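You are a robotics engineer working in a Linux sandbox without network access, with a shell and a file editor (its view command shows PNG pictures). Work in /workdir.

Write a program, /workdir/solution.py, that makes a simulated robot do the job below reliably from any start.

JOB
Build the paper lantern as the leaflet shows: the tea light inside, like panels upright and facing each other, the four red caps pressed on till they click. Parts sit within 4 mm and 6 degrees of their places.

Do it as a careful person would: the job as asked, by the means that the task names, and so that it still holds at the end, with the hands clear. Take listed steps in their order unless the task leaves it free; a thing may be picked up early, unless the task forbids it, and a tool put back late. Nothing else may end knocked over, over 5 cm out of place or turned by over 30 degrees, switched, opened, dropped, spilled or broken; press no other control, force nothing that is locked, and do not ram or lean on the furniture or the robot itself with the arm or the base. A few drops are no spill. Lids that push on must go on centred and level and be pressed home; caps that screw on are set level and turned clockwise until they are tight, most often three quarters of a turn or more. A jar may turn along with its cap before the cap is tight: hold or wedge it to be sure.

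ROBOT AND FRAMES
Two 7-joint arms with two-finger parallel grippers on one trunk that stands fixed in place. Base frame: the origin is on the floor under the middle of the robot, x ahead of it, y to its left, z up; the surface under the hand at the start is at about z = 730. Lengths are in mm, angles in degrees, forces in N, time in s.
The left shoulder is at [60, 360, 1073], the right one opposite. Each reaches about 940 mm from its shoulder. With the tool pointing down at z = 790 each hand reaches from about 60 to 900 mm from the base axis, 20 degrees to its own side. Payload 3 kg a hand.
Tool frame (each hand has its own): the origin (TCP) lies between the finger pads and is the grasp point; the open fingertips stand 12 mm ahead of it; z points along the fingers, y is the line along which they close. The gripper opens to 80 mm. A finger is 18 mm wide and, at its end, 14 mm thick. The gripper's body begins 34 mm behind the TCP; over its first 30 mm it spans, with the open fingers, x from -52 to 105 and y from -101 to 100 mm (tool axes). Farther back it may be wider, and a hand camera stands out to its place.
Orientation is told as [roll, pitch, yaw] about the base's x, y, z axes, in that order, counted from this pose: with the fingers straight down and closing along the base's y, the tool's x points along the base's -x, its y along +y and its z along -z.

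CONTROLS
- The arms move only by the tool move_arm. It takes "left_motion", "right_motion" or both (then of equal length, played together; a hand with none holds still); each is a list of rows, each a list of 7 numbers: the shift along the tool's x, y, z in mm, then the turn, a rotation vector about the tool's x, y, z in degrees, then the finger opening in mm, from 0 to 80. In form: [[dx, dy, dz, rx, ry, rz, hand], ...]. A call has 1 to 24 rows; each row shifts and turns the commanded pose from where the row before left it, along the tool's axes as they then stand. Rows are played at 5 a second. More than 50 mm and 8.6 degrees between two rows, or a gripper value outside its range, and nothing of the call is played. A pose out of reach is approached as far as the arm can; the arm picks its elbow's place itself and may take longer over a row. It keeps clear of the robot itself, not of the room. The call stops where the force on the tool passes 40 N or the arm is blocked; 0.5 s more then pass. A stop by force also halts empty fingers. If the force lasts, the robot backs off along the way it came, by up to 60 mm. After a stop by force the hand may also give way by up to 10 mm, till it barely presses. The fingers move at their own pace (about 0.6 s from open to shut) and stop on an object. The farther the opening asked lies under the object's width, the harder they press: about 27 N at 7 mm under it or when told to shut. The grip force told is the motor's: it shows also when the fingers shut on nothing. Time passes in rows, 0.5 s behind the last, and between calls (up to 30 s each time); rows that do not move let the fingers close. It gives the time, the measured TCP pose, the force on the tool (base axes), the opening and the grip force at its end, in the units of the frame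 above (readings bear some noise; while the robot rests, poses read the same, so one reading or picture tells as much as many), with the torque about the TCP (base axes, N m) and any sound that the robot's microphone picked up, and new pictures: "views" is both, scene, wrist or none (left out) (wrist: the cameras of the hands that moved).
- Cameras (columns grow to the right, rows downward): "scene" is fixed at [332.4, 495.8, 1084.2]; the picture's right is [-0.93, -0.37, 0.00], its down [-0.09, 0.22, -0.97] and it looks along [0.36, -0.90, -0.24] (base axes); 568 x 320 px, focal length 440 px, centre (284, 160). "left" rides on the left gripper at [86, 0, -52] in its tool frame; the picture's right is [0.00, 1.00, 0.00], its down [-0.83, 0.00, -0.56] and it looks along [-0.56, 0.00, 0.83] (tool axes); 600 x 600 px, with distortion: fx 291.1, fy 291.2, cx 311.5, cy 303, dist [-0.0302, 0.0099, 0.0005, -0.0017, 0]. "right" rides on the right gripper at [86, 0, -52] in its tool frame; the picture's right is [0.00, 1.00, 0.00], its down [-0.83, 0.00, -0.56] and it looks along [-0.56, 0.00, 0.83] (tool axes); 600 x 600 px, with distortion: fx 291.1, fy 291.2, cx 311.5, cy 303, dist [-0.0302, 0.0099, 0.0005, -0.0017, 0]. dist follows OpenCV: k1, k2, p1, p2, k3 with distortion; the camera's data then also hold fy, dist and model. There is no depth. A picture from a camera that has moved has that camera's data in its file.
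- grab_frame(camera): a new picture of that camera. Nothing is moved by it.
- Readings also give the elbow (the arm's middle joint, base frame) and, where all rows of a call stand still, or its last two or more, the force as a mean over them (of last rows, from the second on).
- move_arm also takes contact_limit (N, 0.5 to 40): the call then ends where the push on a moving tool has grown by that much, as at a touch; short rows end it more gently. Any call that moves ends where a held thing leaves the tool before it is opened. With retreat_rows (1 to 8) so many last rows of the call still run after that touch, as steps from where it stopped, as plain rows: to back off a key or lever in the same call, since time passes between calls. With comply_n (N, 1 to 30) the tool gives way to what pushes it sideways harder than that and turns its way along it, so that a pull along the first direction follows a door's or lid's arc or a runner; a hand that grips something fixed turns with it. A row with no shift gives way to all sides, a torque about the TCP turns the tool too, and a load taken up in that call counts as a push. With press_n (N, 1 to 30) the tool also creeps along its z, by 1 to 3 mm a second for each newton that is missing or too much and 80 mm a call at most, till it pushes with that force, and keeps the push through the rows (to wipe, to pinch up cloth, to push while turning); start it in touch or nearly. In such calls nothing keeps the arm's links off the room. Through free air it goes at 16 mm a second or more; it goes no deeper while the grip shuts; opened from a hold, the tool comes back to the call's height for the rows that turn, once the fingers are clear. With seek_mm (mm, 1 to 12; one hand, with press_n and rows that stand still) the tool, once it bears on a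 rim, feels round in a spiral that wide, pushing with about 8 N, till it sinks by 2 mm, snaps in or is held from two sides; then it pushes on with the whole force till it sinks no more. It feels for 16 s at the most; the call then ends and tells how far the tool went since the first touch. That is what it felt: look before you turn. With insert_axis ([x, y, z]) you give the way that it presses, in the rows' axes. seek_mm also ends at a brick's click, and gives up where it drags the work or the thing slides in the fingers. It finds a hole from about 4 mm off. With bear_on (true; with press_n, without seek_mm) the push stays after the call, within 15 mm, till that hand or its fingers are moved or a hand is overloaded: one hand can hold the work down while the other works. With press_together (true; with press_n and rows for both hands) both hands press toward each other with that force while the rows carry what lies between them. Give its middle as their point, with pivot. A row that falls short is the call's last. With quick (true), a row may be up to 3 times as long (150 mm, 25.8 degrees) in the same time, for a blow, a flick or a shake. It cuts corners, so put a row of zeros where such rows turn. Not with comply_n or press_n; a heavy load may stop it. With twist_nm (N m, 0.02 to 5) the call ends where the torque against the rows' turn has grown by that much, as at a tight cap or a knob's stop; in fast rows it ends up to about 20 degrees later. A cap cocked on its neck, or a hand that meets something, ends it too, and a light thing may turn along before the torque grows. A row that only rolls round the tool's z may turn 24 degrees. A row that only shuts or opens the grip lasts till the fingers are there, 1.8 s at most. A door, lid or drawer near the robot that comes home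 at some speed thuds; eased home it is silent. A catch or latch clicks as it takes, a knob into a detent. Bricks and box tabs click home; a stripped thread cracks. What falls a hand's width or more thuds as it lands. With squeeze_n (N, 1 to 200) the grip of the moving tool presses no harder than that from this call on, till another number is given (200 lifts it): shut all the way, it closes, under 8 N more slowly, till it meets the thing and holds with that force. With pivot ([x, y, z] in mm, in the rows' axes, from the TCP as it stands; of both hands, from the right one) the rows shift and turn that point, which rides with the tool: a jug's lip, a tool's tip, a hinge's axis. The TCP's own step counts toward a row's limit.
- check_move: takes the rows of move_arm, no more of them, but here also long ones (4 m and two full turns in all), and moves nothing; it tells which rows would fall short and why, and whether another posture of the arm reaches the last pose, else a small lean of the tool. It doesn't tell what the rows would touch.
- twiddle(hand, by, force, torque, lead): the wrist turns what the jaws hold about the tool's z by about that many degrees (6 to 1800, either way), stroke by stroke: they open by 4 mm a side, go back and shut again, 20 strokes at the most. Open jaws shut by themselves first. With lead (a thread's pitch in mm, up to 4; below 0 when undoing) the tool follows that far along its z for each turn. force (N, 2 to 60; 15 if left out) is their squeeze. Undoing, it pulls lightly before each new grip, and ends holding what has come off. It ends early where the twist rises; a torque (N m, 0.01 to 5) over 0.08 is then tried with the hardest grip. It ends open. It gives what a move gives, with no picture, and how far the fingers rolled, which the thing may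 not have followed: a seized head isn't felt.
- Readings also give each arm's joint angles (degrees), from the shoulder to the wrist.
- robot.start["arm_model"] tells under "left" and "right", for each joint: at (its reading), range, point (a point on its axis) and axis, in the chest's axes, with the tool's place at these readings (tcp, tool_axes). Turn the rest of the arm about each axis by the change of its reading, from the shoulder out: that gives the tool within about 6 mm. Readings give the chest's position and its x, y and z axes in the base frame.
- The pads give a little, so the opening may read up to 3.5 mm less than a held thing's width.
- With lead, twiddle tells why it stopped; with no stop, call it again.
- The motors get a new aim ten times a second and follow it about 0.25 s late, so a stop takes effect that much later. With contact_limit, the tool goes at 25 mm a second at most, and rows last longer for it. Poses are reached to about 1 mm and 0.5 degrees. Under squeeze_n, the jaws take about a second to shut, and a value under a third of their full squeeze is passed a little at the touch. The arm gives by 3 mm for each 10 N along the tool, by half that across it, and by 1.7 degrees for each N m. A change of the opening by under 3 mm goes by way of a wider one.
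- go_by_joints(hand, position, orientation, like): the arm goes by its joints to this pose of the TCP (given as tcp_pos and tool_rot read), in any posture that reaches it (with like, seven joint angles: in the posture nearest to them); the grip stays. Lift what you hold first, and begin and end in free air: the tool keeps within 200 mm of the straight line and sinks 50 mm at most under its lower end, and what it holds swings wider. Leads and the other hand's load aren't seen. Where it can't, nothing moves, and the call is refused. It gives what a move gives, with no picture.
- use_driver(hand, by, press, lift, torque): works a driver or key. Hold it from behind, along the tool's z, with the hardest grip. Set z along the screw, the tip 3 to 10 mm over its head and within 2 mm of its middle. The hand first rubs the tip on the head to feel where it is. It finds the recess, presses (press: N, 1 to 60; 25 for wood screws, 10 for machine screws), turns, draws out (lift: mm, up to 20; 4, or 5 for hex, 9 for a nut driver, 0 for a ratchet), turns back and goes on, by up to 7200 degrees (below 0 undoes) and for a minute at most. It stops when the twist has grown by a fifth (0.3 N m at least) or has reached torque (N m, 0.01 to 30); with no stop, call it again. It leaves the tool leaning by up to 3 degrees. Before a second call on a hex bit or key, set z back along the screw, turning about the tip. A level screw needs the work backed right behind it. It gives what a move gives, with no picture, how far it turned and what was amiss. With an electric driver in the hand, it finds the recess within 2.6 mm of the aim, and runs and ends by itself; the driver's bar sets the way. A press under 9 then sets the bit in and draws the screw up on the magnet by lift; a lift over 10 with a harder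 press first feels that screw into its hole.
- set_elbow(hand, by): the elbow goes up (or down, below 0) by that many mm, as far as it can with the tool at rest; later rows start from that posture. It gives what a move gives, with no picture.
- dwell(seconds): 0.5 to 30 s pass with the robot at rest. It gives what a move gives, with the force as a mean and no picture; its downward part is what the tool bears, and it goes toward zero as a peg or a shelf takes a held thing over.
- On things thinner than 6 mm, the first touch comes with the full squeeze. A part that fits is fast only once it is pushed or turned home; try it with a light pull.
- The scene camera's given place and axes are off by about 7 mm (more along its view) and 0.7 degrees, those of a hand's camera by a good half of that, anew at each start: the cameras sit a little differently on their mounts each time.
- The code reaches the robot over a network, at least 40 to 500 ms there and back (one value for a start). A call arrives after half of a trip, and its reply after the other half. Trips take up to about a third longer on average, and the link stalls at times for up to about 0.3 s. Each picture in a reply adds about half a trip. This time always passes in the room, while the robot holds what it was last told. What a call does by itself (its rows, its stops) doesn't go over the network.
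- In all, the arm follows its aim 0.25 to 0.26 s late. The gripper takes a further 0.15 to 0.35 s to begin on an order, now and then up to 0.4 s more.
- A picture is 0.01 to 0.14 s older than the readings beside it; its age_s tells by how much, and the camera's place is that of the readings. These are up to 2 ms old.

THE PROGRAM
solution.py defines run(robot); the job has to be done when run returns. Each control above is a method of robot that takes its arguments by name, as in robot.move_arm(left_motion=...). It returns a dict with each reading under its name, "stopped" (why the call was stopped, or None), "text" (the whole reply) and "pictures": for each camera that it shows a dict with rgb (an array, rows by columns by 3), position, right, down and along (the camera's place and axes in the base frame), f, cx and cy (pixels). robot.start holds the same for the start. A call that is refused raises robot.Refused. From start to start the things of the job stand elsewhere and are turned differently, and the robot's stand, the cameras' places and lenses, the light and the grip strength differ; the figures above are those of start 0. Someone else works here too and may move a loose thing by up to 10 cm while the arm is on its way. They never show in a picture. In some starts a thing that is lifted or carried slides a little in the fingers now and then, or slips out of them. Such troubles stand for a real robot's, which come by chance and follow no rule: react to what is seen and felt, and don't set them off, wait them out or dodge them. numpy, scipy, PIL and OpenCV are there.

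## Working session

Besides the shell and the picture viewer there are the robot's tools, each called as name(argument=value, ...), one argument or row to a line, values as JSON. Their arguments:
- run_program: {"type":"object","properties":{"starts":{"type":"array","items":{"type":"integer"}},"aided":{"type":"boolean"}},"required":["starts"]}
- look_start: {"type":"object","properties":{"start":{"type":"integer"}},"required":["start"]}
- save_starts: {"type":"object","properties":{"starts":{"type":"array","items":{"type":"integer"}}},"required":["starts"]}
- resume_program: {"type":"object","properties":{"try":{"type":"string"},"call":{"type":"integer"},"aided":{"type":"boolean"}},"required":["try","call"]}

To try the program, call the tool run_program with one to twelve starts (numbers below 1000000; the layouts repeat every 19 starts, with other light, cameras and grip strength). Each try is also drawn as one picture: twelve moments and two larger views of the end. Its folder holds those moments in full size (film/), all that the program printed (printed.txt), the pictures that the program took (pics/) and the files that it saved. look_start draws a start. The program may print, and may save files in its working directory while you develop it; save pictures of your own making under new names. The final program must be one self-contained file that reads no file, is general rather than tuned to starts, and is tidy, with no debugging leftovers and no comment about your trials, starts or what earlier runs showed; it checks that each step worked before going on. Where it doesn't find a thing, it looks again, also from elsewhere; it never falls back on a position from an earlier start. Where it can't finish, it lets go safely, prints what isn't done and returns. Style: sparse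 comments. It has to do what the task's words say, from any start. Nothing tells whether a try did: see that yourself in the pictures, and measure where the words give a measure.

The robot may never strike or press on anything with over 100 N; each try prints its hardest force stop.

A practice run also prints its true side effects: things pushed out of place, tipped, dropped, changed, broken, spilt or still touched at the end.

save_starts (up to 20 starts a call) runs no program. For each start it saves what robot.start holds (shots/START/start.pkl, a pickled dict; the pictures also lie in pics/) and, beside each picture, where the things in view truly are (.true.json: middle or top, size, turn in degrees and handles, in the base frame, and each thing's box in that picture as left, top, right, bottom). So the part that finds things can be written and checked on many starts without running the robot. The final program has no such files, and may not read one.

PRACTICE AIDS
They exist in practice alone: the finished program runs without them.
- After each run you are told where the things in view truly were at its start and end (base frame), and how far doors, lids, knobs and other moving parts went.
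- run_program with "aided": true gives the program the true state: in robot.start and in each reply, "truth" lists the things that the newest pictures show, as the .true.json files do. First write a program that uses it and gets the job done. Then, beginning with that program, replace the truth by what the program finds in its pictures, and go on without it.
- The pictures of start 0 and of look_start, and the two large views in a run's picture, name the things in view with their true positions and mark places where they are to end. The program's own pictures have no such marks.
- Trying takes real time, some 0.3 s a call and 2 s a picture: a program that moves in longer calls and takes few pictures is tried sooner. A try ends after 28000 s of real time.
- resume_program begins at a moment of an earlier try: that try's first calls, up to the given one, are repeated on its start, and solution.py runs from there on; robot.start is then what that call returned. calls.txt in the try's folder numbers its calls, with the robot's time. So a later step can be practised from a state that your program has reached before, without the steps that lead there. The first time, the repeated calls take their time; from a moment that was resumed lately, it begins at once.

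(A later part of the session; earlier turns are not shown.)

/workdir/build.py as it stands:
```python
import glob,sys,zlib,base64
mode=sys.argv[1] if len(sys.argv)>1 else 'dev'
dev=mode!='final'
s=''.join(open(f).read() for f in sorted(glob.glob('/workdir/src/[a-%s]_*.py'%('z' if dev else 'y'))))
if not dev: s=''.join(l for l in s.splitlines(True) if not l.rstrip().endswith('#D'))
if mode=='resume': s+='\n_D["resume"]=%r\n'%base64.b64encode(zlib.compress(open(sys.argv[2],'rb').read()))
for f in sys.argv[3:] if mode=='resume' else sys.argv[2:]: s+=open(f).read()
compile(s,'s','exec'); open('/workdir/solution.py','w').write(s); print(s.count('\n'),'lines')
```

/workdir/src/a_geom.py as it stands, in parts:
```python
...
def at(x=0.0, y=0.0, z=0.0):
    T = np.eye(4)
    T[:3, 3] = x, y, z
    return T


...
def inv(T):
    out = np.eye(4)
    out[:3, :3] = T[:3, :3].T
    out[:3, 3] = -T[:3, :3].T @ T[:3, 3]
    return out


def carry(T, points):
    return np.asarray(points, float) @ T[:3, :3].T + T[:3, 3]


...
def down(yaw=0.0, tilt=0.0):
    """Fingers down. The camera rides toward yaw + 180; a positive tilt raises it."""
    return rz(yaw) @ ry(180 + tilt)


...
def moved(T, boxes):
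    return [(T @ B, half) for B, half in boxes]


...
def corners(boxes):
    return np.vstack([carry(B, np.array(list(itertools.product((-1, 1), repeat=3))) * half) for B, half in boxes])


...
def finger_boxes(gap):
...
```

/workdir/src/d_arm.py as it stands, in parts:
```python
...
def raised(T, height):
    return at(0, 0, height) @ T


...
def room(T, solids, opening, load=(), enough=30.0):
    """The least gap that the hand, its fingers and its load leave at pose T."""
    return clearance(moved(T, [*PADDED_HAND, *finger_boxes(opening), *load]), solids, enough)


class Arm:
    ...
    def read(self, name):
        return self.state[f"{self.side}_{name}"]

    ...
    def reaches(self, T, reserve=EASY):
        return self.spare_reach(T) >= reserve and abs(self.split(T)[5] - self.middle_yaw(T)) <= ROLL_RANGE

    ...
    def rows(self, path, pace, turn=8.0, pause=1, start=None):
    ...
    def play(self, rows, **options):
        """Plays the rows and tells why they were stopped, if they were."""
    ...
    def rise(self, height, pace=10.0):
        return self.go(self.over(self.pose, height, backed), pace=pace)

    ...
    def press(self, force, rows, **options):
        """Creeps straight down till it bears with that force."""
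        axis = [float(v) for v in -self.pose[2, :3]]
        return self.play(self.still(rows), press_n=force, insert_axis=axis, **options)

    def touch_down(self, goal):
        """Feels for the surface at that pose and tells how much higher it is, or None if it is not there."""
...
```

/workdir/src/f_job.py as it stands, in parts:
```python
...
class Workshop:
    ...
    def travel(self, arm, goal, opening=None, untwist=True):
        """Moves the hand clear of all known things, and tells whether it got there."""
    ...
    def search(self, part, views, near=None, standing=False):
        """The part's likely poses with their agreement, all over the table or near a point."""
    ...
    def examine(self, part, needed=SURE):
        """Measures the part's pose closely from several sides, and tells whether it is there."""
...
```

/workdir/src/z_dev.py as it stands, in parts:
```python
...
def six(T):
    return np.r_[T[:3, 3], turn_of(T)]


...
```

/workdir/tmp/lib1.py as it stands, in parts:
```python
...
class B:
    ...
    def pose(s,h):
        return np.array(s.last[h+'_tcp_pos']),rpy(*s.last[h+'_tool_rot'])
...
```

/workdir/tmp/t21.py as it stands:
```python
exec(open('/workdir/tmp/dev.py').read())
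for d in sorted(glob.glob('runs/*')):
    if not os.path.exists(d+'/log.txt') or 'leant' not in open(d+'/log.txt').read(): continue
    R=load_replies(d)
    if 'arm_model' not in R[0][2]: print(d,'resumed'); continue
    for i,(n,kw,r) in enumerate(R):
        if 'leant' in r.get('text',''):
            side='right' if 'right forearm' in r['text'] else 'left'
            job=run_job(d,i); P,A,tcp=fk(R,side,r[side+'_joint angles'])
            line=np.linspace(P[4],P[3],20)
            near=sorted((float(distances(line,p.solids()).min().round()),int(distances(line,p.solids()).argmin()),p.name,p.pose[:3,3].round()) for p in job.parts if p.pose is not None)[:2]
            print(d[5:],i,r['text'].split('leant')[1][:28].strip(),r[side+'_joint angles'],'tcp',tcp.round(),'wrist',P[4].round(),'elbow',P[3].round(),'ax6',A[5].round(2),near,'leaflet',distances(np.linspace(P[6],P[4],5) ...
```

```bash
cd /workdir && sed -i 's/p.name,p.pose\[:3,3\].round())/p.name,p.pose[:3,3].round().tolist())/' tmp/t21.py && python3 tmp/t21.py | grep -A1 start36 | cut -c1-420; grep -v "check:" runs/029_start36/log.txt | grep -v -e " cover " -e "search post.* 0\.[0-4][0-9] \[" | sed -n '/slipped/,$p' | cut -c1-150 | head -120
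```

```text
029_start36 323 on something, up to 20 N
ch [22.9, 64.5, -1.0, 66.6, -8.8, 34.9, -151.1] tcp [804. -65. 765.] wrist [ 675. -108.  944.] elbow [ 356. -237. 1135.] ax6 [-0.47  0.87 -0.13] [(94.0, 0, 'post', [649.0, -34.0, 759.0]), (118.0, 0, 'post', [597.0, -34.0, 759.0])] leaflet [116. 148. 181. 213. 246.]
029_start36 324 on something, up to 36 N
ch [21.4, 61.5, -1.4, 72.2, -7.4, 31.5, -153.4] tcp [802. -91. 768.] wrist [ 671. -132.  946.] elbow [ 356. -246. 1151.] ax6 [-0.43  0.89 -0.11] [(111.0, 1, 'post', [653.0, -231.0, 766.0]), (113.0, 0, 'post', [649.0, -34.0, 759.0])] leaflet [119. 152. 185. 217. 250.]
029_start36 325 on something, up to 7 N
che [21.8, 61.8, -1.4, 71.7, -7.5, 32.0, -152.9] tcp [801. -86. 767.] wrist [ 670. -127.  945.] elbow [ 356. -244. 1150.] ax6 [-0.44  0.89 -0.12] [(109.0, 0, 'post', [649.0, -34.0, 759.0]), (114.0, 1, 'post', [653.0, -231.0, 766.0])] leaflet [119. 152. 185. 218. 250.]
130 219s TROUBLE the post slipped out of the fingers
154 254s search post (703.5 -290.7 749.4) (-0.9 -0.4 0.0) 0.74 [[0.74 90] [0.73 90] [0.73 90] [0.68 90] [0.68 90]]
154 254s search post (492.5 -126.2 681.9) (-0.1 0.5 -0.8) 0.66 [[0.66 148] [0.60 31] [0.57 64] [0.56 40] [0.53 141]]
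154 254s search post (588.2 46.7 769.8) (-0.1 0.1 -1.0) 0.55 [[0.55 170] [0.52 166] [0.51 176] [0.50 47] [0.49 116]]
154 254s search post (694.7 48.1 787.7) (0.0 0.2 -1.0) 0.54 [[0.54 168] [0.54 163] [0.54 12] [0.53 163] [0.53 14]]
154 254s search post (703.5 -290.7 749.5) (-0.9 -0.4 0.0) 0.73 [[0.73 90] [0.55 102] [0.55 97] [0.55 93] [0.55 81]]
163 291s search post (703.3 -290.7 749.0) (-0.9 -0.4 -0.0) 0.73 [[0.73 90] [0.73 90] [0.73 90] [0.73 90] [0.73 90]]
167 306s SHOVE post right 180.00 8 0 (776.8 -290.7 759.8 0.0 15.0 -0.0) False
169 312s pushed 0 (-1.4 0.2 -0.4 0.2 0.4 -0.2)
180 329s search post (628.3 -298.0 749.2) (-0.9 -0.5 -0.0) 0.81 [[0.81 90] [0.81 90] [0.76 90] [0.76 90] [0.69 90]]
181 329s PICK post right 131.13 (598.4 -316.2 754.1 0.3 -0.0 31.4) 33 (534.9 -344.4 753.9 -0.0 -0.0 -90.0)
184 337s refit post (0.1 -0.1 0.1 -0.1 -0.2 -0.1) 0.82
186 339s refit post (-0.1 0.3 0.3 -0.2 0.1 0.1) 0.82
190 345s gripped 19.10 [0.50 -0.10 0.50]
195 355s base seen 0.00 0
195 355s hold post (0.9 0.2 0.5 -0.1 0.4 -0.0) 0.79 0.79 19.10
197 358s aligned (3.1 0.4 -0.2 0.1 0.3 -0.3) [0.60 -0.50 -0.90]
198 361s sunk (-0.1 0.6 -0.2 0.1 0.3 -0.4) [0.80 0.70 4.50]
201 365s refit post (0.6 0.3 0.3 0.4 -0.2 0.0) 0.84
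201 365s LEFT post (-0.1 0.6 0.3 0.0 0.4 -0.2) True
202 365s PICK post right 157.08 (535.4 -364.2 757.3 -34.6 -0.2 90.0) 33 (752.9 -42.4 828.9 55.0 0.0 90.0)
206 375s refit post (0.1 0.3 -0.1 0.2 -0.1 0.1) 0.82
208 377s refit post (0.1 -0.1 -0.1 0.1 0.2 0.1) 0.73
218 389s gripped 19.30 [-0.50 0.30 0.20]
223 398s base seen 0.00 0
223 398s hold post (-0.6 0.0 1.7 -0.2 0.5 0.2) 0.68 0.68 19.30
231 408s aligned (-0.1 0.2 22.4 -0.5 0.0 0.2) [-0.10 -1.30 0.10]
232 410s sunk (0.1 0.6 2.1 -0.5 0.0 0.2) [0.40 0.80 -0.30]
233 413s sunk (0.2 0.3 0.3 -0.4 -0.1 0.1) [0.50 0.30 4.90]
236 418s refit post (0.8 0.3 -0.3 -0.1 0.1 0.3) 0.81
236 418s LEFT post (0.2 -0.6 -0.3 0.1 0.1 0.3) True
237 418s PICK post right 1.10 (753.7 -34.1 854.6 -0.1 0.1 0.3) 33 (756.9 -231.4 860.9 0.0 -0.0 0.0)
240 424s refit post (-0.1 -0.7 -0.0 0.1 -0.1 -0.4) 0.90
242 426s refit post (0.1 0.1 -0.0 -0.0 -0.1 0.0) 0.88
248 435s gripped 19.80 [0.20 0.00 -0.60]
251 440s   reply: stopped in row 10 (right hand): the held thing left the tool; the commanded pose is now the measured one
252 441s TROUBLE the post slipped out of the fingers
276 474s search post (800.4 -109.7 756.7) (0.6 -0.8 -0.1) 0.78 [[0.78 98] [0.59 96] [0.55 100] [0.53 92] [0.53 86]]
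276 474s search post (517.4 -107.4 696.4) (0.3 0.8 -0.6) 0.60 [[0.60 125] [0.56 135] [0.54 63] [0.47 41] [0.43 142]]
276 474s search post (585.0 57.2 768.3) (-0.2 0.2 -1.0) 0.57 [[0.57 164] [0.51 178] [0.50 175] [0.49 2] [0.47 6]]
276 474s search post (700.1 50.5 747.0) (-0.0 -0.0 1.0) 0.53 [[0.53 3] [0.52 171] [0.52 165] [0.51 175] [0.50 16]]
285 502s search post (800.9 -109.7 756.1) (0.6 -0.8 -0.1) 0.81 [[0.81 97] [0.80 97] [0.80 97] [0.80 97] [0.80 97]]
288 519s SHOVE post right 210.00 8 36 (817.7 -100.0 780.8 7.5 -13.0 210.0) False
290 524s   reply: stopped in row 8 (right hand): the force on the tool changed by as much as was asked; the commanded pose now lies on the row's line,
290 524s pushed 0 (68.4 -0.1 16.5 -0.0 0.1 0.1)
301 540s search post (800.0 -112.3 753.8) (0.6 -0.8 -0.0) 0.83 [[0.83 90] [0.83 90] [0.83 90] [0.83 90] [0.82 90]]
305 555s SHOVE post right 270.00 14 0 (800.0 -65.9 766.8 -0.0 -15.0 180.0) False
307 559s   reply: stopped in row 7 (right hand): the force on the tool changed by as much as was asked; the commanded pose now lies on the row's line,
307 559s pushed 0 (2.0 -132.0 -0.1 0.2 0.2 -0.1)
318 575s search post (800.0 -117.2 749.1) (0.6 -0.8 0.0) 0.79 [[0.79 90] [0.79 90] [0.79 90] [0.79 90] [0.69 90]]
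322 591s SHOVE post right 270.00 14 0 (800.0 -66.3 759.8 -0.0 -15.0 180.0) False
323 594s   reply: the right forearm leant on something, up to 20 N
324 597s   reply: the right forearm leant on something, up to 36 N | hardest press of base, trunk or arm so far: 36 N | stopped in row 12 (right hand)
324 597s pushed 0 (3.7 -122.0 -5.8 0.5 0.8 -0.0)
325 598s   reply: the right forearm leant on something, up to 7 N | hardest press of base, trunk or arm so far: 36 N
326 601s   reply: hardest press of base, trunk or arm so far: 36 N
328 603s   reply: hardest press of base, trunk or arm so far: 36 N
331 609s   reply: hardest press of base, trunk or arm so far: 36 N
334 614s   reply: hardest press of base, trunk or arm so far: 36 N
335 614s search post (793.7 -126.4 749.2) (0.5 -0.9 -0.0) 0.81 [[0.81 90] [0.80 90] [0.80 90] [0.80 90] [0.68 92]]
338 628s   reply: hardest press of base, trunk or arm so far: 36 N
339 632s   reply: hardest press of base, trunk or arm so far: 36 N
339 632s SHOVE post right 270.00 14 0 (793.7 -68.0 759.8 -0.0 -15.0 180.0) False
340 634s   reply: hardest press of base, trunk or arm so far: 36 N
341 636s   reply: hardest press of base, trunk or arm so far: 36 N | stopped in row 6 (right hand): the force on the tool changed by as much as was as
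341 636s pushed 0 (0.3 -132.9 -0.4 0.1 0.2 -0.0)
342 638s   reply: hardest press of base, trunk or arm so far: 36 N
343 640s   reply: hardest press of base, trunk or arm so far: 36 N
345 643s   reply: hardest press of base, trunk or arm so far: 36 N
348 649s   reply: hardest press of base, trunk or arm so far: 36 N
349 652s   reply: hardest press of base, trunk or arm so far: 36 N
352 657s   reply: hardest press of base, trunk or arm so far: 36 N
353 657s search post (795.2 -132.8 749.1) (0.5 -0.9 0.0) 0.84 [[0.84 90] [0.84 90] [0.84 90] [0.84 90] [0.84 90]]
356 667s   reply: hardest press of base, trunk or arm so far: 36 N
356 667s SHOVE post right 105.00 2 0 (815.0 -206.6 757.9 0.0 -0.0 15.0) False
357 669s   reply: hardest press of base, trunk or arm so far: 36 N
358 672s   reply: hardest press of base, trunk or arm so far: 36 N | stopped in row 7 (right hand): the force on the tool changed by as much as was as
358 672s pushed 0 (0.3 -3.7 0.6 -0.3 0.1 -0.4)
359 673s   reply: hardest press of base, trunk or arm so far: 36 N
360 676s   reply: hardest press of base, trunk or arm so far: 36 N
362 680s   reply: hardest press of base, trunk or arm so far: 36 N
365 685s   reply: hardest press of base, trunk or arm so far: 36 N
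368 691s   reply: hardest press of base, trunk or arm so far: 36 N
369 694s   reply: hardest press of base, trunk or arm so far: 36 N
370 694s search post (790.7 -118.0 749.4) (0.5 -0.9 0.0) 0.80 [[0.80 90] [0.80 90] [0.80 90] [0.79 90] [0.79 90]]
373 709s   reply: hardest press of base, trunk or arm so far: 36 N
374 712s   reply: hardest press of base, trunk or arm so far: 36 N
374 712s SHOVE post right 270.00 14 0 (790.7 -65.5 766.8 -0.0 -15.0 180.0) False
375 715s   reply: hardest press of base, trunk or arm so far: 36 N
376 717s   reply: hardest press of base, trunk or arm so far: 36 N | stopped in row 8 (right hand): the force on the tool changed by as much as was as
376 717s pushed 0 (0.2 -128.3 0.2 -0.3 0.1 0.2)
377 718s   reply: hardest press of base, trunk or arm so far: 36 N
378 721s   reply: hardest press of base, trunk or arm so far: 36 N
380 724s   reply: hardest press of base, trunk or arm so far: 36 N
383 729s   reply: hardest press of base, trunk or arm so far: 36 N
386 735s   reply: hardest press of base, trunk or arm so far: 36 N
387 735s search post (789.2 -123.9 749.6) (0.5 -0.9 0.0) 0.83 [[0.83 90] [0.83 90] [0.83 90] [0.83 90] [0.83 90]]
390 754s   reply: hardest press of base, trunk or arm so far: 36 N
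390 754s SHOVE post right 240.00 2 0 (807.2 -92.8 766.8 -7.5 -13.0 -30.0) False
391 757s   reply: hardest press of base, trunk or arm so far: 36 N
392 759s   reply: hardest press of base, trunk or arm so far: 36 N | stopped in row 6 (right hand): the force on the tool changed by as much as was as
392 759s pushed 0 (-0.7 14.4 0.1 0.2 -0.0 -0.1)
393 760s   reply: hardest press of base, trunk or arm so far: 36 N
394 763s   reply: hardest press of base, trunk or arm so far: 36 N
396 766s   reply: hardest press of base, trunk or arm so far: 36 N
399 773s   reply: hardest press of base, trunk or arm so far: 36 N
402 778s   reply: hardest press of base, trunk or arm so far: 36 N
403 778s search post (782.4 -127.9 749.0) (0.2 -1.0 -0.0) 0.75 [[0.75 90] [0.75 90] [0.65 90] [0.62 90] [0.62 90]]
404 778s PICK post right 1.24 (648.7 -34.8 855.3 0.3 -0.1 0.9) 33 (756.9 -231.4 860.9 0.0 -0.0 0.0)
406 803s   reply: hardest press of base, trunk or arm so far: 36 N
407 805s   reply: hardest press of base, trunk or arm so far: 36 N
408 805s refit post (0.2 0.3 -0.0 -0.2 0.2 -1.1) 0.88
409 807s   reply: hardest press of base, trunk or arm so far: 36 N
410 807s refit post (-0.1 -0.2 -0.0 -0.2 0.2 -0.5) 0.86
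411 808s   reply: hardest press of base, trunk or arm so far: 36 N
412 811s   reply: hardest press of base, trunk or arm so far: 36 N
413 812s   reply: hardest press of base, trunk or arm so far: 36 N
414 813s   reply: hardest press of base, trunk or arm so far: 36 N
415 814s   reply: hardest press of base, trunk or arm so far: 36 N
416 815s   reply: hardest press of base, trunk or arm so far: 36 N
```

View /workdir/runs/029_start36/film.png

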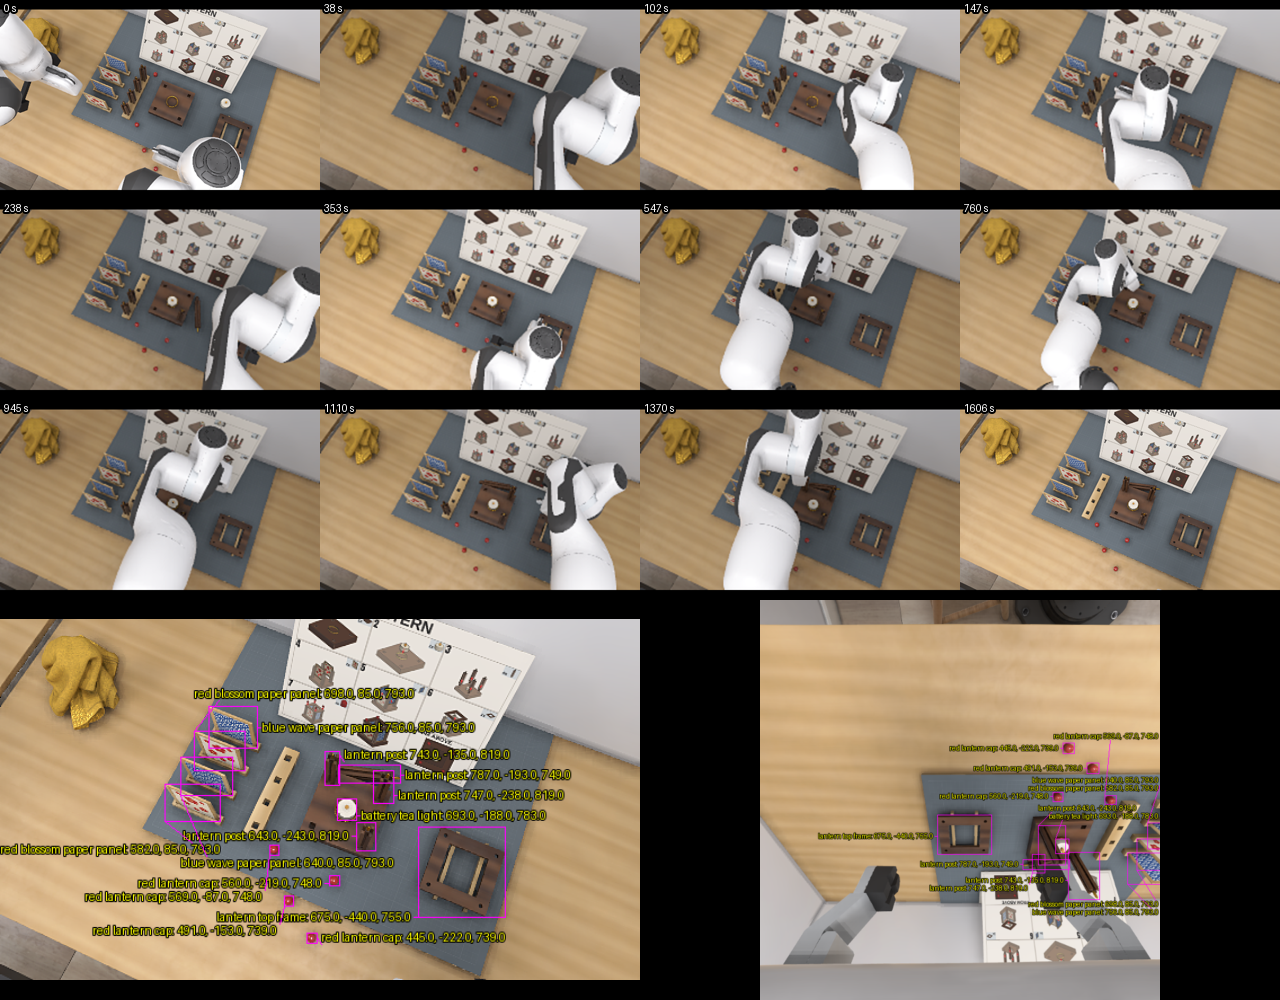

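```bash
cd /workdir && ls runs/029_start33/check_* | tr '\n' ' '; tail -30 runs/029_start33/log.txt | grep -v cover | cut -c1-150; cat > exp/e41.py <<'E'
def experiment(job):
    arm = job.right
    post = next(p for p in job.posts if p.seat is None)
    job.examine(post)
    B = job.base.pose
    print("post", six(inv(B) @ post.pose), carry(inv(B), post.middle))
    solids = job.solids(post)
    for force, shift in ((4, (0, 14, 0)), (8, (-25, 0, 0))):
        best = None
        for yaw, tilt, along, aside in itertools.product((90, -90), (0, -10, 10, -20, 20), (0, -15, 15), (0, 3)):
            T = down(yaw, tilt)
            tips = corners(moved(T, finger_boxes(0)[::3]))
            low = tips[tips[:, 2] < tips[:, 2].min() + 0.5].mean(0)
            T = at(*post.middle + (along, aside, 10) - low) @ T
            r = min(room(raised(at(*np.multiply(shift, s)) @ T, h), solids, 0) for h in (0, 10, 40, 80, 120) for s in (0, 1))
            if arm.reaches(T) and (best is None or r - .05 * abs(tilt) > best[0]):
                best = (r - .05 * abs(tilt), T, yaw, tilt)
        print(best[0], best[2:])
        T = best[1]
        print(job.travel(arm, raised(T, 25), 0))
        print("touch", arm.touch_down(T))
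        arm.press(force, 6)
        print(arm.pose[:3, 3], arm.read("wrist_force"))
        axis = [float(v) for v in -arm.pose[2, :3]]
        arm.play(arm.rows([at(*shift) @ arm.pose], 2.0, pause=2), press_n=force, insert_axis=axis)
        print(arm.pose[:3, 3], arm.read("wrist_force"))
        arm.rise(40)
        job.examine(post)
        print("post", six(inv(B) @ post.pose), carry(inv(B), post.middle))
E
```

```text
runs/029_start33/check_0045.pkl runs/029_start33/check_0070.pkl runs/029_start33/check_0084.pkl runs/029_start33/check_0126.pkl runs/029_start33/check_0144.pkl runs/029_start33/check_0162.pkl runs/029_start33/check_0180.pkl runs/029_start33/check_0198.pkl runs/029_start33/check_0238.pkl runs/029_start33/check_0260.pkl runs/029_start33/check_0287.pkl runs/029_start33/check_0297.pkl runs/029_start33/check_0307.pkl runs/029_start33/check_0317.pkl runs/029_start33/check_0327.pkl 260 470s refit post (-1.1 -0.3 1.5 -0.1 0.1 -0.4) 0.80
260 470s LEFT post (-1.1 -0.3 1.5 -0.1 0.1 -0.4) True
261 470s PICK post right 1.56 (596.2 -33.4 855.1 -0.1 0.2 -0.4) 33 (755.9 -126.8 860.6 -0.0 -0.0 -0.0)
264 486s refit post (-0.2 -0.6 -0.2 -0.1 -0.1 -0.1) 0.83
266 488s refit post (0.4 0.2 -0.2 0.0 0.1 0.3) 0.87
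270 494s gripped 19.80 [0.70 0.50 0.40]
274 498s base seen 0.92 91
274 498s hold post (-0.0 0.0 0.4 0.0 0.3 -0.2) 0.85 0.85 19.80
282 505s aligned (0.2 0.2 23.0 -0.1 0.1 -0.1) [0.80 -0.10 -0.50]
283 507s sunk (-0.5 -0.1 1.7 -0.0 0.1 -0.1) [-0.60 -0.70 0.40]
284 510s sunk (-0.2 -0.1 0.1 -0.1 0.2 -0.1) [-1.30 -0.80 4.80]
287 514s refit post (0.7 -0.2 -0.8 -0.1 0.2 -0.0) 0.90
287 514s LEFT post (0.5 -0.3 -0.8 -0.1 0.2 -0.0) True
287 514s TROUBLE the post cannot be gripped where it is
297 552s search post (708.9 -94.2 749.0) (-1.0 0.0 -0.0) 0.70 [[0.70 90] [0.70 90] [0.70 90] [0.70 90] [0.69 90]]
297 552s TROUBLE the post cannot be gripped where it is
307 590s search post (709.1 -93.9 749.1) (-1.0 0.0 -0.0) 0.71 [[0.71 90] [0.71 90] [0.71 90] [0.71 90] [0.71 90]]
307 590s TROUBLE the post cannot be gripped where it is
317 629s search post (709.0 -94.0 748.6) (-1.0 0.0 0.0) 0.77 [[0.77 90] [0.77 90] [0.77 90] [0.77 90] [0.77 90]]
317 629s TROUBLE the post cannot be gripped where it is
327 671s search post (709.1 -94.1 749.1) (-1.0 0.0 -0.0) 0.69 [[0.69 90] [0.69 90] [0.69 90] [0.68 90] [0.63 91]]
327 671s TROUBLE the post cannot be gripped where it is
337 709s search post (709.3 -94.0 748.6) (-1.0 0.0 0.0) 0.74 [[0.74 90] [0.74 90] [0.74 90] [0.74 90] [0.73 90]]
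337 709s TROUBLE the post cannot be gripped where it is
340 746s end; cpu 287.58
```

```bash
cd /workdir && python3 build.py resume runs/029_start33/check_0287.pkl exp/e41.py
```

```text
2197 lines
```

resume_program(
  try="029_start33",
  call=287,
)

```text
start 33: the program ran to its end; ended at 619 s after 52 calls; force stops 0; side effects: none; picture: runs/031_start33/film.png
truly, at the start (base frame, mm): battery tea light middle [411.0, -31.0, 748.0], turned -77.0 degrees; lantern post middle [597.0, -35.0, 813.0], turned -90.0 degrees; lantern post middle [649.0, -35.0, 813.0], turned -90.0 degrees; lantern post middle [701.0, -35.0, 813.0], turned -90.0 degrees; lantern post middle [753.0, -35.0, 813.0], turned -90.0 degrees; red blossom paper panel middle [581.0, 85.0, 793.0], turned -90.0 degrees; red blossom paper panel middle [697.0, 85.0, 793.0], turned -90.0 degrees; blue wave paper panel middle [639.0, 85.0, 793.0], turned -90.0 degrees; blue wave paper panel middle [755.0, 85.0, 793.0], turned -90.0 degrees; lantern top frame middle [675.0, -440.0, 755.0], turned -90.0 degrees; red lantern cap middle [715.0, -346.0, 748.0], turned 156.0 degrees; red lantern cap middle [519.0, -126.0, 748.0], turned -81.0 degrees; red lantern cap middle [552.0, -96.0, 748.0], turned 172.0 degrees; red lantern cap middle [590.0, -118.0, 748.0], turned 17.0 degrees; lantern base middle [705.0, -180.0, 755.0], turned -90.0 degrees; lantern board middle [772.0, -180.0, 744.0], turned -90.0 degrees
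truly, at the end (base frame, mm): battery tea light middle [704.0, -180.0, 783.0], turned -98.0 degrees; lantern post middle [757.0, -128.0, 819.0], turned -90.0 degrees; lantern post middle [652.0, -232.0, 819.0], turned -90.0 degrees; lantern post middle [756.0, -232.0, 819.0], turned -89.0 degrees; lantern post middle [690.0, -95.0, 749.0], turned 90.0 degrees; red blossom paper panel middle [581.0, 85.0, 793.0], turned -90.0 degrees; red blossom paper panel middle [697.0, 85.0, 793.0], turned -90.0 degrees; blue wave paper panel middle [639.0, 85.0, 793.0], turned -90.0 degrees; blue wave paper panel middle [755.0, 85.0, 793.0], turned -90.0 degrees; lantern top frame middle [675.0, -440.0, 755.0], turned -90.0 degrees; red lantern cap middle [715.0, -346.0, 748.0], turned 156.0 degrees; red lantern cap middle [519.0, -126.0, 748.0], turned -81.0 degrees; red lantern cap middle [552.0, -96.0, 748.0], turned 172.0 degrees; red lantern cap middle [590.0, -118.0, 748.0], turned 17.0 degrees
post [ 60.22  84.75 -15.16  -0.13 -90.21  -0.04] [  5.22  84.85 -15.37]
-0.6228748437475389 (90, 20)
True
touch 0.04679726713061427
[723.7 -94.6 773.5] [-1.9, -0.4, 2.2]
[724.2 -80.  770.7] [-0.7, -0.6, 3.8]
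post [ 60.41  84.85 -15.42  69.55 -69.16 -69.52] [  5.41  84.87 -15.46]
-0.7053641192807802 (90, 20)
True
touch 0.13610833388145238
[724.3 -94.8 773.4] [-1.0, -0.7, 7.3]
[701.4 -94.8 773.6] [4.1, -0.2, 6.8]
post [ 39.51  85.19 -15.49  69.58 -69.28 -69.21] [-15.49  85.08 -15.67]
undone ['the posts', 'the blossom panels', 'the wave panels', 'the top frame', 'the caps']
```

```bash
cd /workdir && cat exp/drops.py; cat > tmp/t22.py <<'E'
import glob,re,os
for d in sorted(glob.glob('/workdir/runs/*')):
    if not os.path.exists(d+'/log.txt'): continue
    L=open(d+'/log.txt').read().splitlines()
    end=open(d+'/printed.txt').read().strip().splitlines()[-1:] if os.path.exists(d+'/printed.txt') else ''
    if not any('calibrated' in l for l in L): continue
    for i,l in enumerate(L):
        if 'slipped out' in l and 'TROUBLE' in l:
            name=re.search(r'the (.*) slipped',l).group(1); forced=any('DROP' in x for x in L[max(0,i-3):i])
            last=None; acts=[]
            for x in L[i+1:]:
                if ' search ' in x and not acts: last=re.search(r'(\(.*?\) \(.*?\))',x).group(1)
                m=re.search(r'(PICK|SHOVE|PRY|TROUBLE)',x)
                if m: acts.append(m.group(1)[:2] if m.group(1)!='PICK' else 'g' if float(re.search(r'(right|left) ([0-9.]+)',x).group(2))<45 else 'G')
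                if len(acts)>11: break
            print(d[14:],'F' if forced else 'N',name,last,' '.join(acts),str(end)[2:14])
E
python3 tmp/t22.py
```

```text
_put, _travel, _rows = Handler.put, Workshop.travel, Arm.rows
_D.update(drop=None, dropped=[], rng=None)
def put(self, arm, seat, pose, opening):
    part = arm.load
    if _D["rng"] is None:
        _D["rng"] = np.random.default_rng(int(abs(self.board[:3, 3]).sum() * 1000))
        kinds = dict(light=[self.light], post=self.posts, panel=self.panels, frame=[self.frame], cap=self.caps)
        chosen = _D["rng"].choice(list(kinds), 2, False, [0.14, 0.25, 0.3, 0.13, 0.18])
        _D["victims"] = [kinds[k][_D["rng"].integers(len(kinds[k]))] for k in chosen]
    if part in _D["victims"] and seat.final:
        _D["victims"].remove(part); _D["drop"] = _D["rng"].random()
    return _put(self, arm, seat, pose, opening)
_play = Arm.play
def play(self, rows, **options):
    if self.load and _D["drop"] is not None:
        k = max(1, int(_D["drop"] * len(rows))); _D["drop"] = None
        _play(self, rows[:k - 1]) if k > 1 else 0
        note("DROP", self.load.name, k, len(rows)); print("DROP", self.load.name, k, len(rows))
        wide = self.load.width + 8.0
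        rows = [[0.0] * 6 + [wide]] * 2 + [r[:6] + [wide] for r in rows[k - 1:k + 1]] + rows[k + 1:] + self.still(4)
        rows = rows[:4] + self.still(4) + rows[4:]
    return _play(self, rows, **options)
Handler.put, Arm.play = put, play
006_start1 N tea light (523.1 -352.0 738.5 0.0 0.0 0.0) (519.7 -354.3 738.8 0.6 -1.2 0.3) TR TR TR TR Not finished
006_start1 N tea light (523.1 -352.0 738.5 0.0 0.0 0.0) (521.3 -353.5 739.1 0.6 -1.0 0.1) TR TR TR Not finished
006_start1 N tea light (526.1 -352.0 738.5 0.0 0.0 0.0) (523.5 -353.3 739.4 0.4 -0.9 -0.2) TR TR Not finished
006_start1 N tea light (523.1 -352.0 738.5 0.0 0.0 0.0) (522.0 -352.8 739.1 0.3 -0.9 -0.1) TR Not finished
006_start1 N tea light None  Not finished
007_start1 N wave panel (877.2 -394.0 738.5 0.0 0.0 0.0) (885.0 -391.3 739.7 2.4 2.5 0.2) g TR g TR TR g g TR TR TR Not finished
009_start19 N wave panel (897.1 -490.7 739.2 0.0 0.0 0.0) (921.1 -490.4 740.9 6.3 -16.0 -1.1) g TR TR G TR g TR TR G TR Not done: th
009_start23 N blossom panel (884.5 -495.1 738.9 0.0 0.0 0.0) (900.5 -492.4 739.2 6.2 -23.8 -1.3) g TR g TR g TR g TR TR g TR Not done: th
009_start26 N post None TR TR TR TR TR TR TR TR Not done: th
028_start27 F wave panel (633.3 36.0 792.8) (0.1 0.0 1.0) g g g TR g g g g The lantern 
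028_start27 F cap (611.2 -209.6 748.3) (-0.0 0.0 1.0) g g g g The lantern 
028_start29 F wave panel (838.9 193.4 729.8) (-0.1 1.0 -0.1) SH SH PR TR PR TR PR TR PR TR PR TR Not done: th
028_start31 F tea light (805.2 -336.5 756.5) (0.4 0.3 -0.9) SH TR TR TR TR TR TR Not done: th
028_start32 F top frame (672.4 -439.5 754.8) (0.0 0.0 1.0) g g g g g TR g The lantern 
028_start32 F cap (480.6 -185.4 738.9) (0.0 -0.0 1.0) g The lantern 
028_start36 F tea light (732.8 -247.4 775.6) (-0.0 0.0 1.0) g g TR g g g g TR TR TR TR TR Not done: th
028_start36 F post (639.6 67.1 741.2) (0.1 0.9 0.5) g g g g TR TR TR TR TR TR Not done: th
028_start37 F tea light (516.3 -182.7 740.8) (-0.0 0.0 1.0) g g g g TR g g g g g g g The lantern 
028_start37 F post (776.1 -129.8 840.1) (0.0 -0.0 1.0) g g g g g g g g TR g g g The lantern 
028_start41 F tea light (592.4 -38.8 749.4) (0.0 0.0 1.0) g g G g g g g g g g g g The lantern 
028_start41 F cap (774.7 -222.3 892.0) (-0.0 0.0 1.0) g The lantern 
029_start28 F wave panel (767.5 92.3 756.0) (-0.7 0.7 0.2) SH SH SH SH SH SH PR G TR G g g The lantern 
029_start28 F cap (511.0 -144.3 747.9) (-0.0 0.0 1.0) g g The lantern 
029_start29 F post (678.6 -20.7 768.8) (-0.0 1.0 -0.0) G G g g g g g g TR SH g g The lantern 
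029_start29 F cap (760.8 -291.2 748.5) (0.1 0.7 0.7) SH g g g g The lantern 
029_start30 F post (752.2 -34.0 813.7) (0.0 -0.0 1.0) g g g g g g TR g g g g g The lantern 
029_start30 F blossom panel (579.5 85.2 793.1) (0.0 -0.0 1.0) g g g g g g g g The lantern 
029_start31 F blossom panel (785.2 12.1 789.8) (-0.4 0.0 -0.9) SH SH SH SH TR TR TR TR TR TR Not done: th
029_start33 N post (689.2 -95.8 748.5) (-1.0 -0.0 0.0) SH SH SH SH SH g g g TR TR TR TR Not done: th
029_start34 F post (623.9 -79.9 807.2) (0.0 -0.0 -1.0) SH G G g g TR G TR G g g g The lantern 
029_start34 F blossom panel (739.6 130.6 782.9) (0.1 1.0 -0.0) G TR G g g g g g g g g The lantern 
029_start35 N tea light (705.2 -280.4 775.5) (0.0 -0.0 1.0) g g g g g g g g g g TR g The lantern 
029_start35 F wave panel (641.2 -15.1 793.3) (0.1 -0.0 1.0) g g g g g g The lantern 
029_start36 F post (703.3 -290.7 749.0) (-0.9 -0.4 -0.0) SH G G g TR SH SH SH SH SH SH SH Not done: th
029_start36 N post (800.9 -109.7 756.1) (0.6 -0.8 -0.1) SH SH SH SH SH SH SH g TR g SH SH Not done: th
029_start38 F tea light (337.0 -682.5 856.3) (0.3 -0.5 -0.8) TR TR g g g g g g g g g G The lantern 
029_start38 F wave panel (630.6 -14.2 793.9) (0.1 -0.0 1.0) g g TR g g g g g The lantern 
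029_start38 N top frame (641.4 -539.8 750.9) (-0.1 0.0 1.0) g g g g g The lantern 
029_start39 F post (547.6 -39.0 749.2) (-0.2 1.0 -0.0) G G g TR SH g TR TR TR TR TR TR Not done: th
029_start39 F blossom panel (700.2 37.5 759.9) (-1.0 0.0 -0.2) SH g TR TR TR TR TR TR Not done: th
029_start40 F blossom panel (652.3 -179.6 819.1) (-0.0 0.0 1.0) g g g g g TR g g g g g The lantern 
029_start40 F top frame (673.6 -438.0 754.2) (0.0 0.0 1.0) g g g g g The lantern 
029_start42 F post (679.2 -117.6 768.9) (0.3 0.9 -0.0) g SH SH g G G g g g g g TR Not done: th
029_start42 F top frame (674.6 -541.1 755.4) (-0.0 0.0 1.0) g g g TR g TR g TR g TR g TR Not done: th
```

```bash
cd /workdir && for s in 31 39; do echo == $s; grep -v "check:" runs/029_start$s/log.txt | sed -n '/DROP blossom/,$p' | grep -v -e " cover " -e " top " -e "search .* 0\.[0-4][0-9] \[" -e refit -e sunk -e aligned -e "base seen" | cut -c1-130 | head -30; done; python3 - <<'E'
import cv2,numpy as np,glob
ims=[]
for s in (31,39):
    f=cv2.imread(f'/workdir/runs/029_start{s}/film.png'); ims.append(f[600:])
    fs=sorted(glob.glob(f'/workdir/runs/029_start{s}/film/*.png'))
    ims.append(np.hstack([cv2.resize(cv2.imread(x),(426,240)) for x in fs[6:11:2]]+[np.zeros((240,2,3),np.uint8)]))
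cv2.imwrite('/workdir/tmp/a.png',np.vstack(ims))
E
```

```text
== 31
290 483s DROP blossom panel 12 16
291 488s   reply: heard: thud
291 488s TROUBLE the blossom panel slipped out of the fingers
315 522s search blossom panel (785.0 12.2 790.2) (0.4 -0.0 0.9) 0.89 [[0.89 158] [0.89 158] [0.89 158] [0.89 22] [0.89 22]]
324 548s search blossom panel (785.2 12.1 789.8) (-0.4 0.0 -0.9) 0.79 [[0.79 158] [0.79 158] [0.79 158] [0.79 158] [0.79 22]]
328 560s SHOVE blossom panel right 90.12 14 0 (785.4 -60.9 793.5 0.1 -30.0 180.1) False
331 572s   reply: heard: thud
331 572s pushed 0 (0.3 1.2 -0.5 -0.2 0.1 0.1)
345 599s search blossom panel (826.7 131.0 744.2) (-1.0 0.1 0.0) 0.80 [[0.80 90] [0.80 90] [0.53 89] [0.50 90] [0.50 90]]
356 621s search wave panel (806.6 35.4 792.5) (0.1 0.0 1.0) 0.80 [[0.80 175] [0.80 175] [0.80 175] [0.80 5] [0.80 5]]
362 647s SHOVE blossom panel left -7.45 2 0 (752.8 140.7 750.5 -14.9 1.9 -97.5) False
364 652s pushed 0 (-0.1 0.1 -0.2 0.3 0.0 0.2)
377 675s search blossom panel (846.6 137.8 739.0) (-1.0 -0.0 -0.0) 0.75 [[0.75 90] [0.75 90] [0.75 90] [0.74 90] [0.74 90]]
382 701s SHOVE blossom panel left 0.37 2 0 (772.1 137.3 750.5 -15.0 -0.1 -89.6) False
384 706s pushed 0 (-0.2 -0.3 1.1 -0.0 -0.2 -0.2)
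396 726s search blossom panel (866.8 139.0 737.9) (1.0 0.0 -0.0) 0.82 [[0.82 90] [0.82 90] [0.82 90] [0.82 90] [0.82 90]]
399 740s SHOVE blossom panel left 0.11 2 0 (792.3 138.9 744.5 -30.0 -0.1 -89.9) True
406 753s pushed 0.48 (-0.6 -0.8 1.1 0.1 0.3 0.1)
422 777s search blossom panel (886.4 139.3 738.1) (-1.0 0.0 -0.0) 0.73 [[0.73 90] [0.73 90] [0.73 90] [0.73 90] [0.73 90]]
422 777s TROUBLE the blossom panel cannot be gripped where it is
435 812s search blossom panel (886.2 139.9 738.0) (1.0 -0.0 0.0) 0.88 [[0.88 91] [0.88 91] [0.88 91] [0.88 91] [0.88 91]]
435 812s TROUBLE the blossom panel cannot be gripped where it is
449 849s search blossom panel (886.1 139.8 738.0) (-1.0 0.0 -0.0) 0.74 [[0.74 90] [0.74 90] [0.74 90] [0.73 91] [0.73 90]]
449 849s TROUBLE the blossom panel cannot be gripped where it is
462 884s search blossom panel (886.2 139.9 737.7) (-1.0 0.0 -0.0) 0.82 [[0.82 91] [0.82 91] [0.82 90] [0.82 90] [0.82 90]]
462 884s TROUBLE the blossom panel cannot be gripped where it is
476 922s search blossom panel (886.5 139.7 738.9) (-1.0 0.0 0.0) 0.73 [[0.73 91] [0.73 89] [0.72 90] [0.72 90] [0.72 90]]
476 922s TROUBLE the blossom panel cannot be gripped where it is
485 966s search blossom panel (886.0 140.0 737.9) (-1.0 0.0 -0.0) 0.85 [[0.85 90] [0.85 90] [0.85 90] [0.85 90] [0.85 90]]
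485 966s TROUBLE the blossom panel cannot be gripped where it is
== 39
270 420s DROP blossom panel 7 15
271 426s   reply: heard: thud
271 426s TROUBLE the blossom panel slipped out of the fingers
296 466s search blossom panel (700.4 37.2 760.4) (-1.0 -0.0 -0.2) 0.91 [[0.91 102] [0.91 102] [0.91 102] [0.91 102] [0.91 102]]
296 466s search blossom panel (700.4 37.3 760.3) (1.0 0.0 0.2) 0.91 [[0.91 102] [0.91 102] [0.91 102] [0.91 78] [0.91 78]]
305 494s search blossom panel (700.2 37.5 759.9) (-1.0 0.0 -0.2) 0.86 [[0.86 102] [0.86 102] [0.86 102] [0.86 102] [0.86 102]]
308 503s SHOVE blossom panel right 89.95 4 0 (700.2 -29.5 773.1 0.0 0.0 180.0) False
310 509s pushed 0 (0.2 1.1 0.3 -0.2 0.0 -0.4)
321 527s search blossom panel (700.2 75.4 759.6) (-1.0 -0.0 -0.2) 0.81 [[0.81 102] [0.81 102] [0.81 102] [0.81 102] [0.81 102]]
331 546s search wave panel (757.6 84.7 793.0) (0.1 0.0 1.0) 0.75 [[0.75 176] [0.75 4] [0.74 175] [0.74 5] [0.38 157]]
332 546s PICK blossom panel right 4.15 (583.4 84.9 840.1 -0.1 2.0 89.8) 17 (653.5 -180.1 866.1 0.0 -0.0 89.5)
348 591s gripped 3.70 [-0.30 0.40 0.10]
357 606s hold blossom panel (-1.2 0.2 -0.7 -0.1 -0.3 -0.2) 0.86 0.86 3.70
376 637s LEFT blossom panel (-1.0 -0.4 0.1 -0.1 0.0 -0.2) True
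376 637s TROUBLE the blossom panel cannot be gripped where it is
386 686s search blossom panel (700.2 75.5 759.8) (-1.0 -0.0 -0.2) 0.82 [[0.82 102] [0.82 102] [0.82 102] [0.82 102] [0.82 102]]
386 686s TROUBLE the blossom panel cannot be gripped where it is
395 730s search blossom panel (700.3 75.4 759.8) (-1.0 -0.0 -0.2) 0.79 [[0.79 102] [0.79 102] [0.79 102] [0.79 102] [0.79 102]]
395 730s TROUBLE the blossom panel cannot be gripped where it is
404 773s search blossom panel (700.2 75.4 759.5) (-1.0 -0.0 -0.2) 0.83 [[0.83 102] [0.83 102] [0.83 102] [0.83 102] [0.83 102]]
404 773s TROUBLE the blossom panel cannot be gripped where it is
413 816s search blossom panel (700.1 75.5 759.8) (-1.0 -0.0 -0.2) 0.82 [[0.82 102] [0.82 102] [0.82 102] [0.82 102] [0.82 102]]
413 816s TROUBLE the blossom panel cannot be gripped where it is
422 858s search blossom panel (700.2 75.5 759.7) (1.0 0.0 0.2) 0.82 [[0.82 102] [0.82 102] [0.82 102] [0.82 102] [0.82 102]]
422 858s TROUBLE the blossom panel cannot be gripped where it is
424 895s end; cpu 379.75
```

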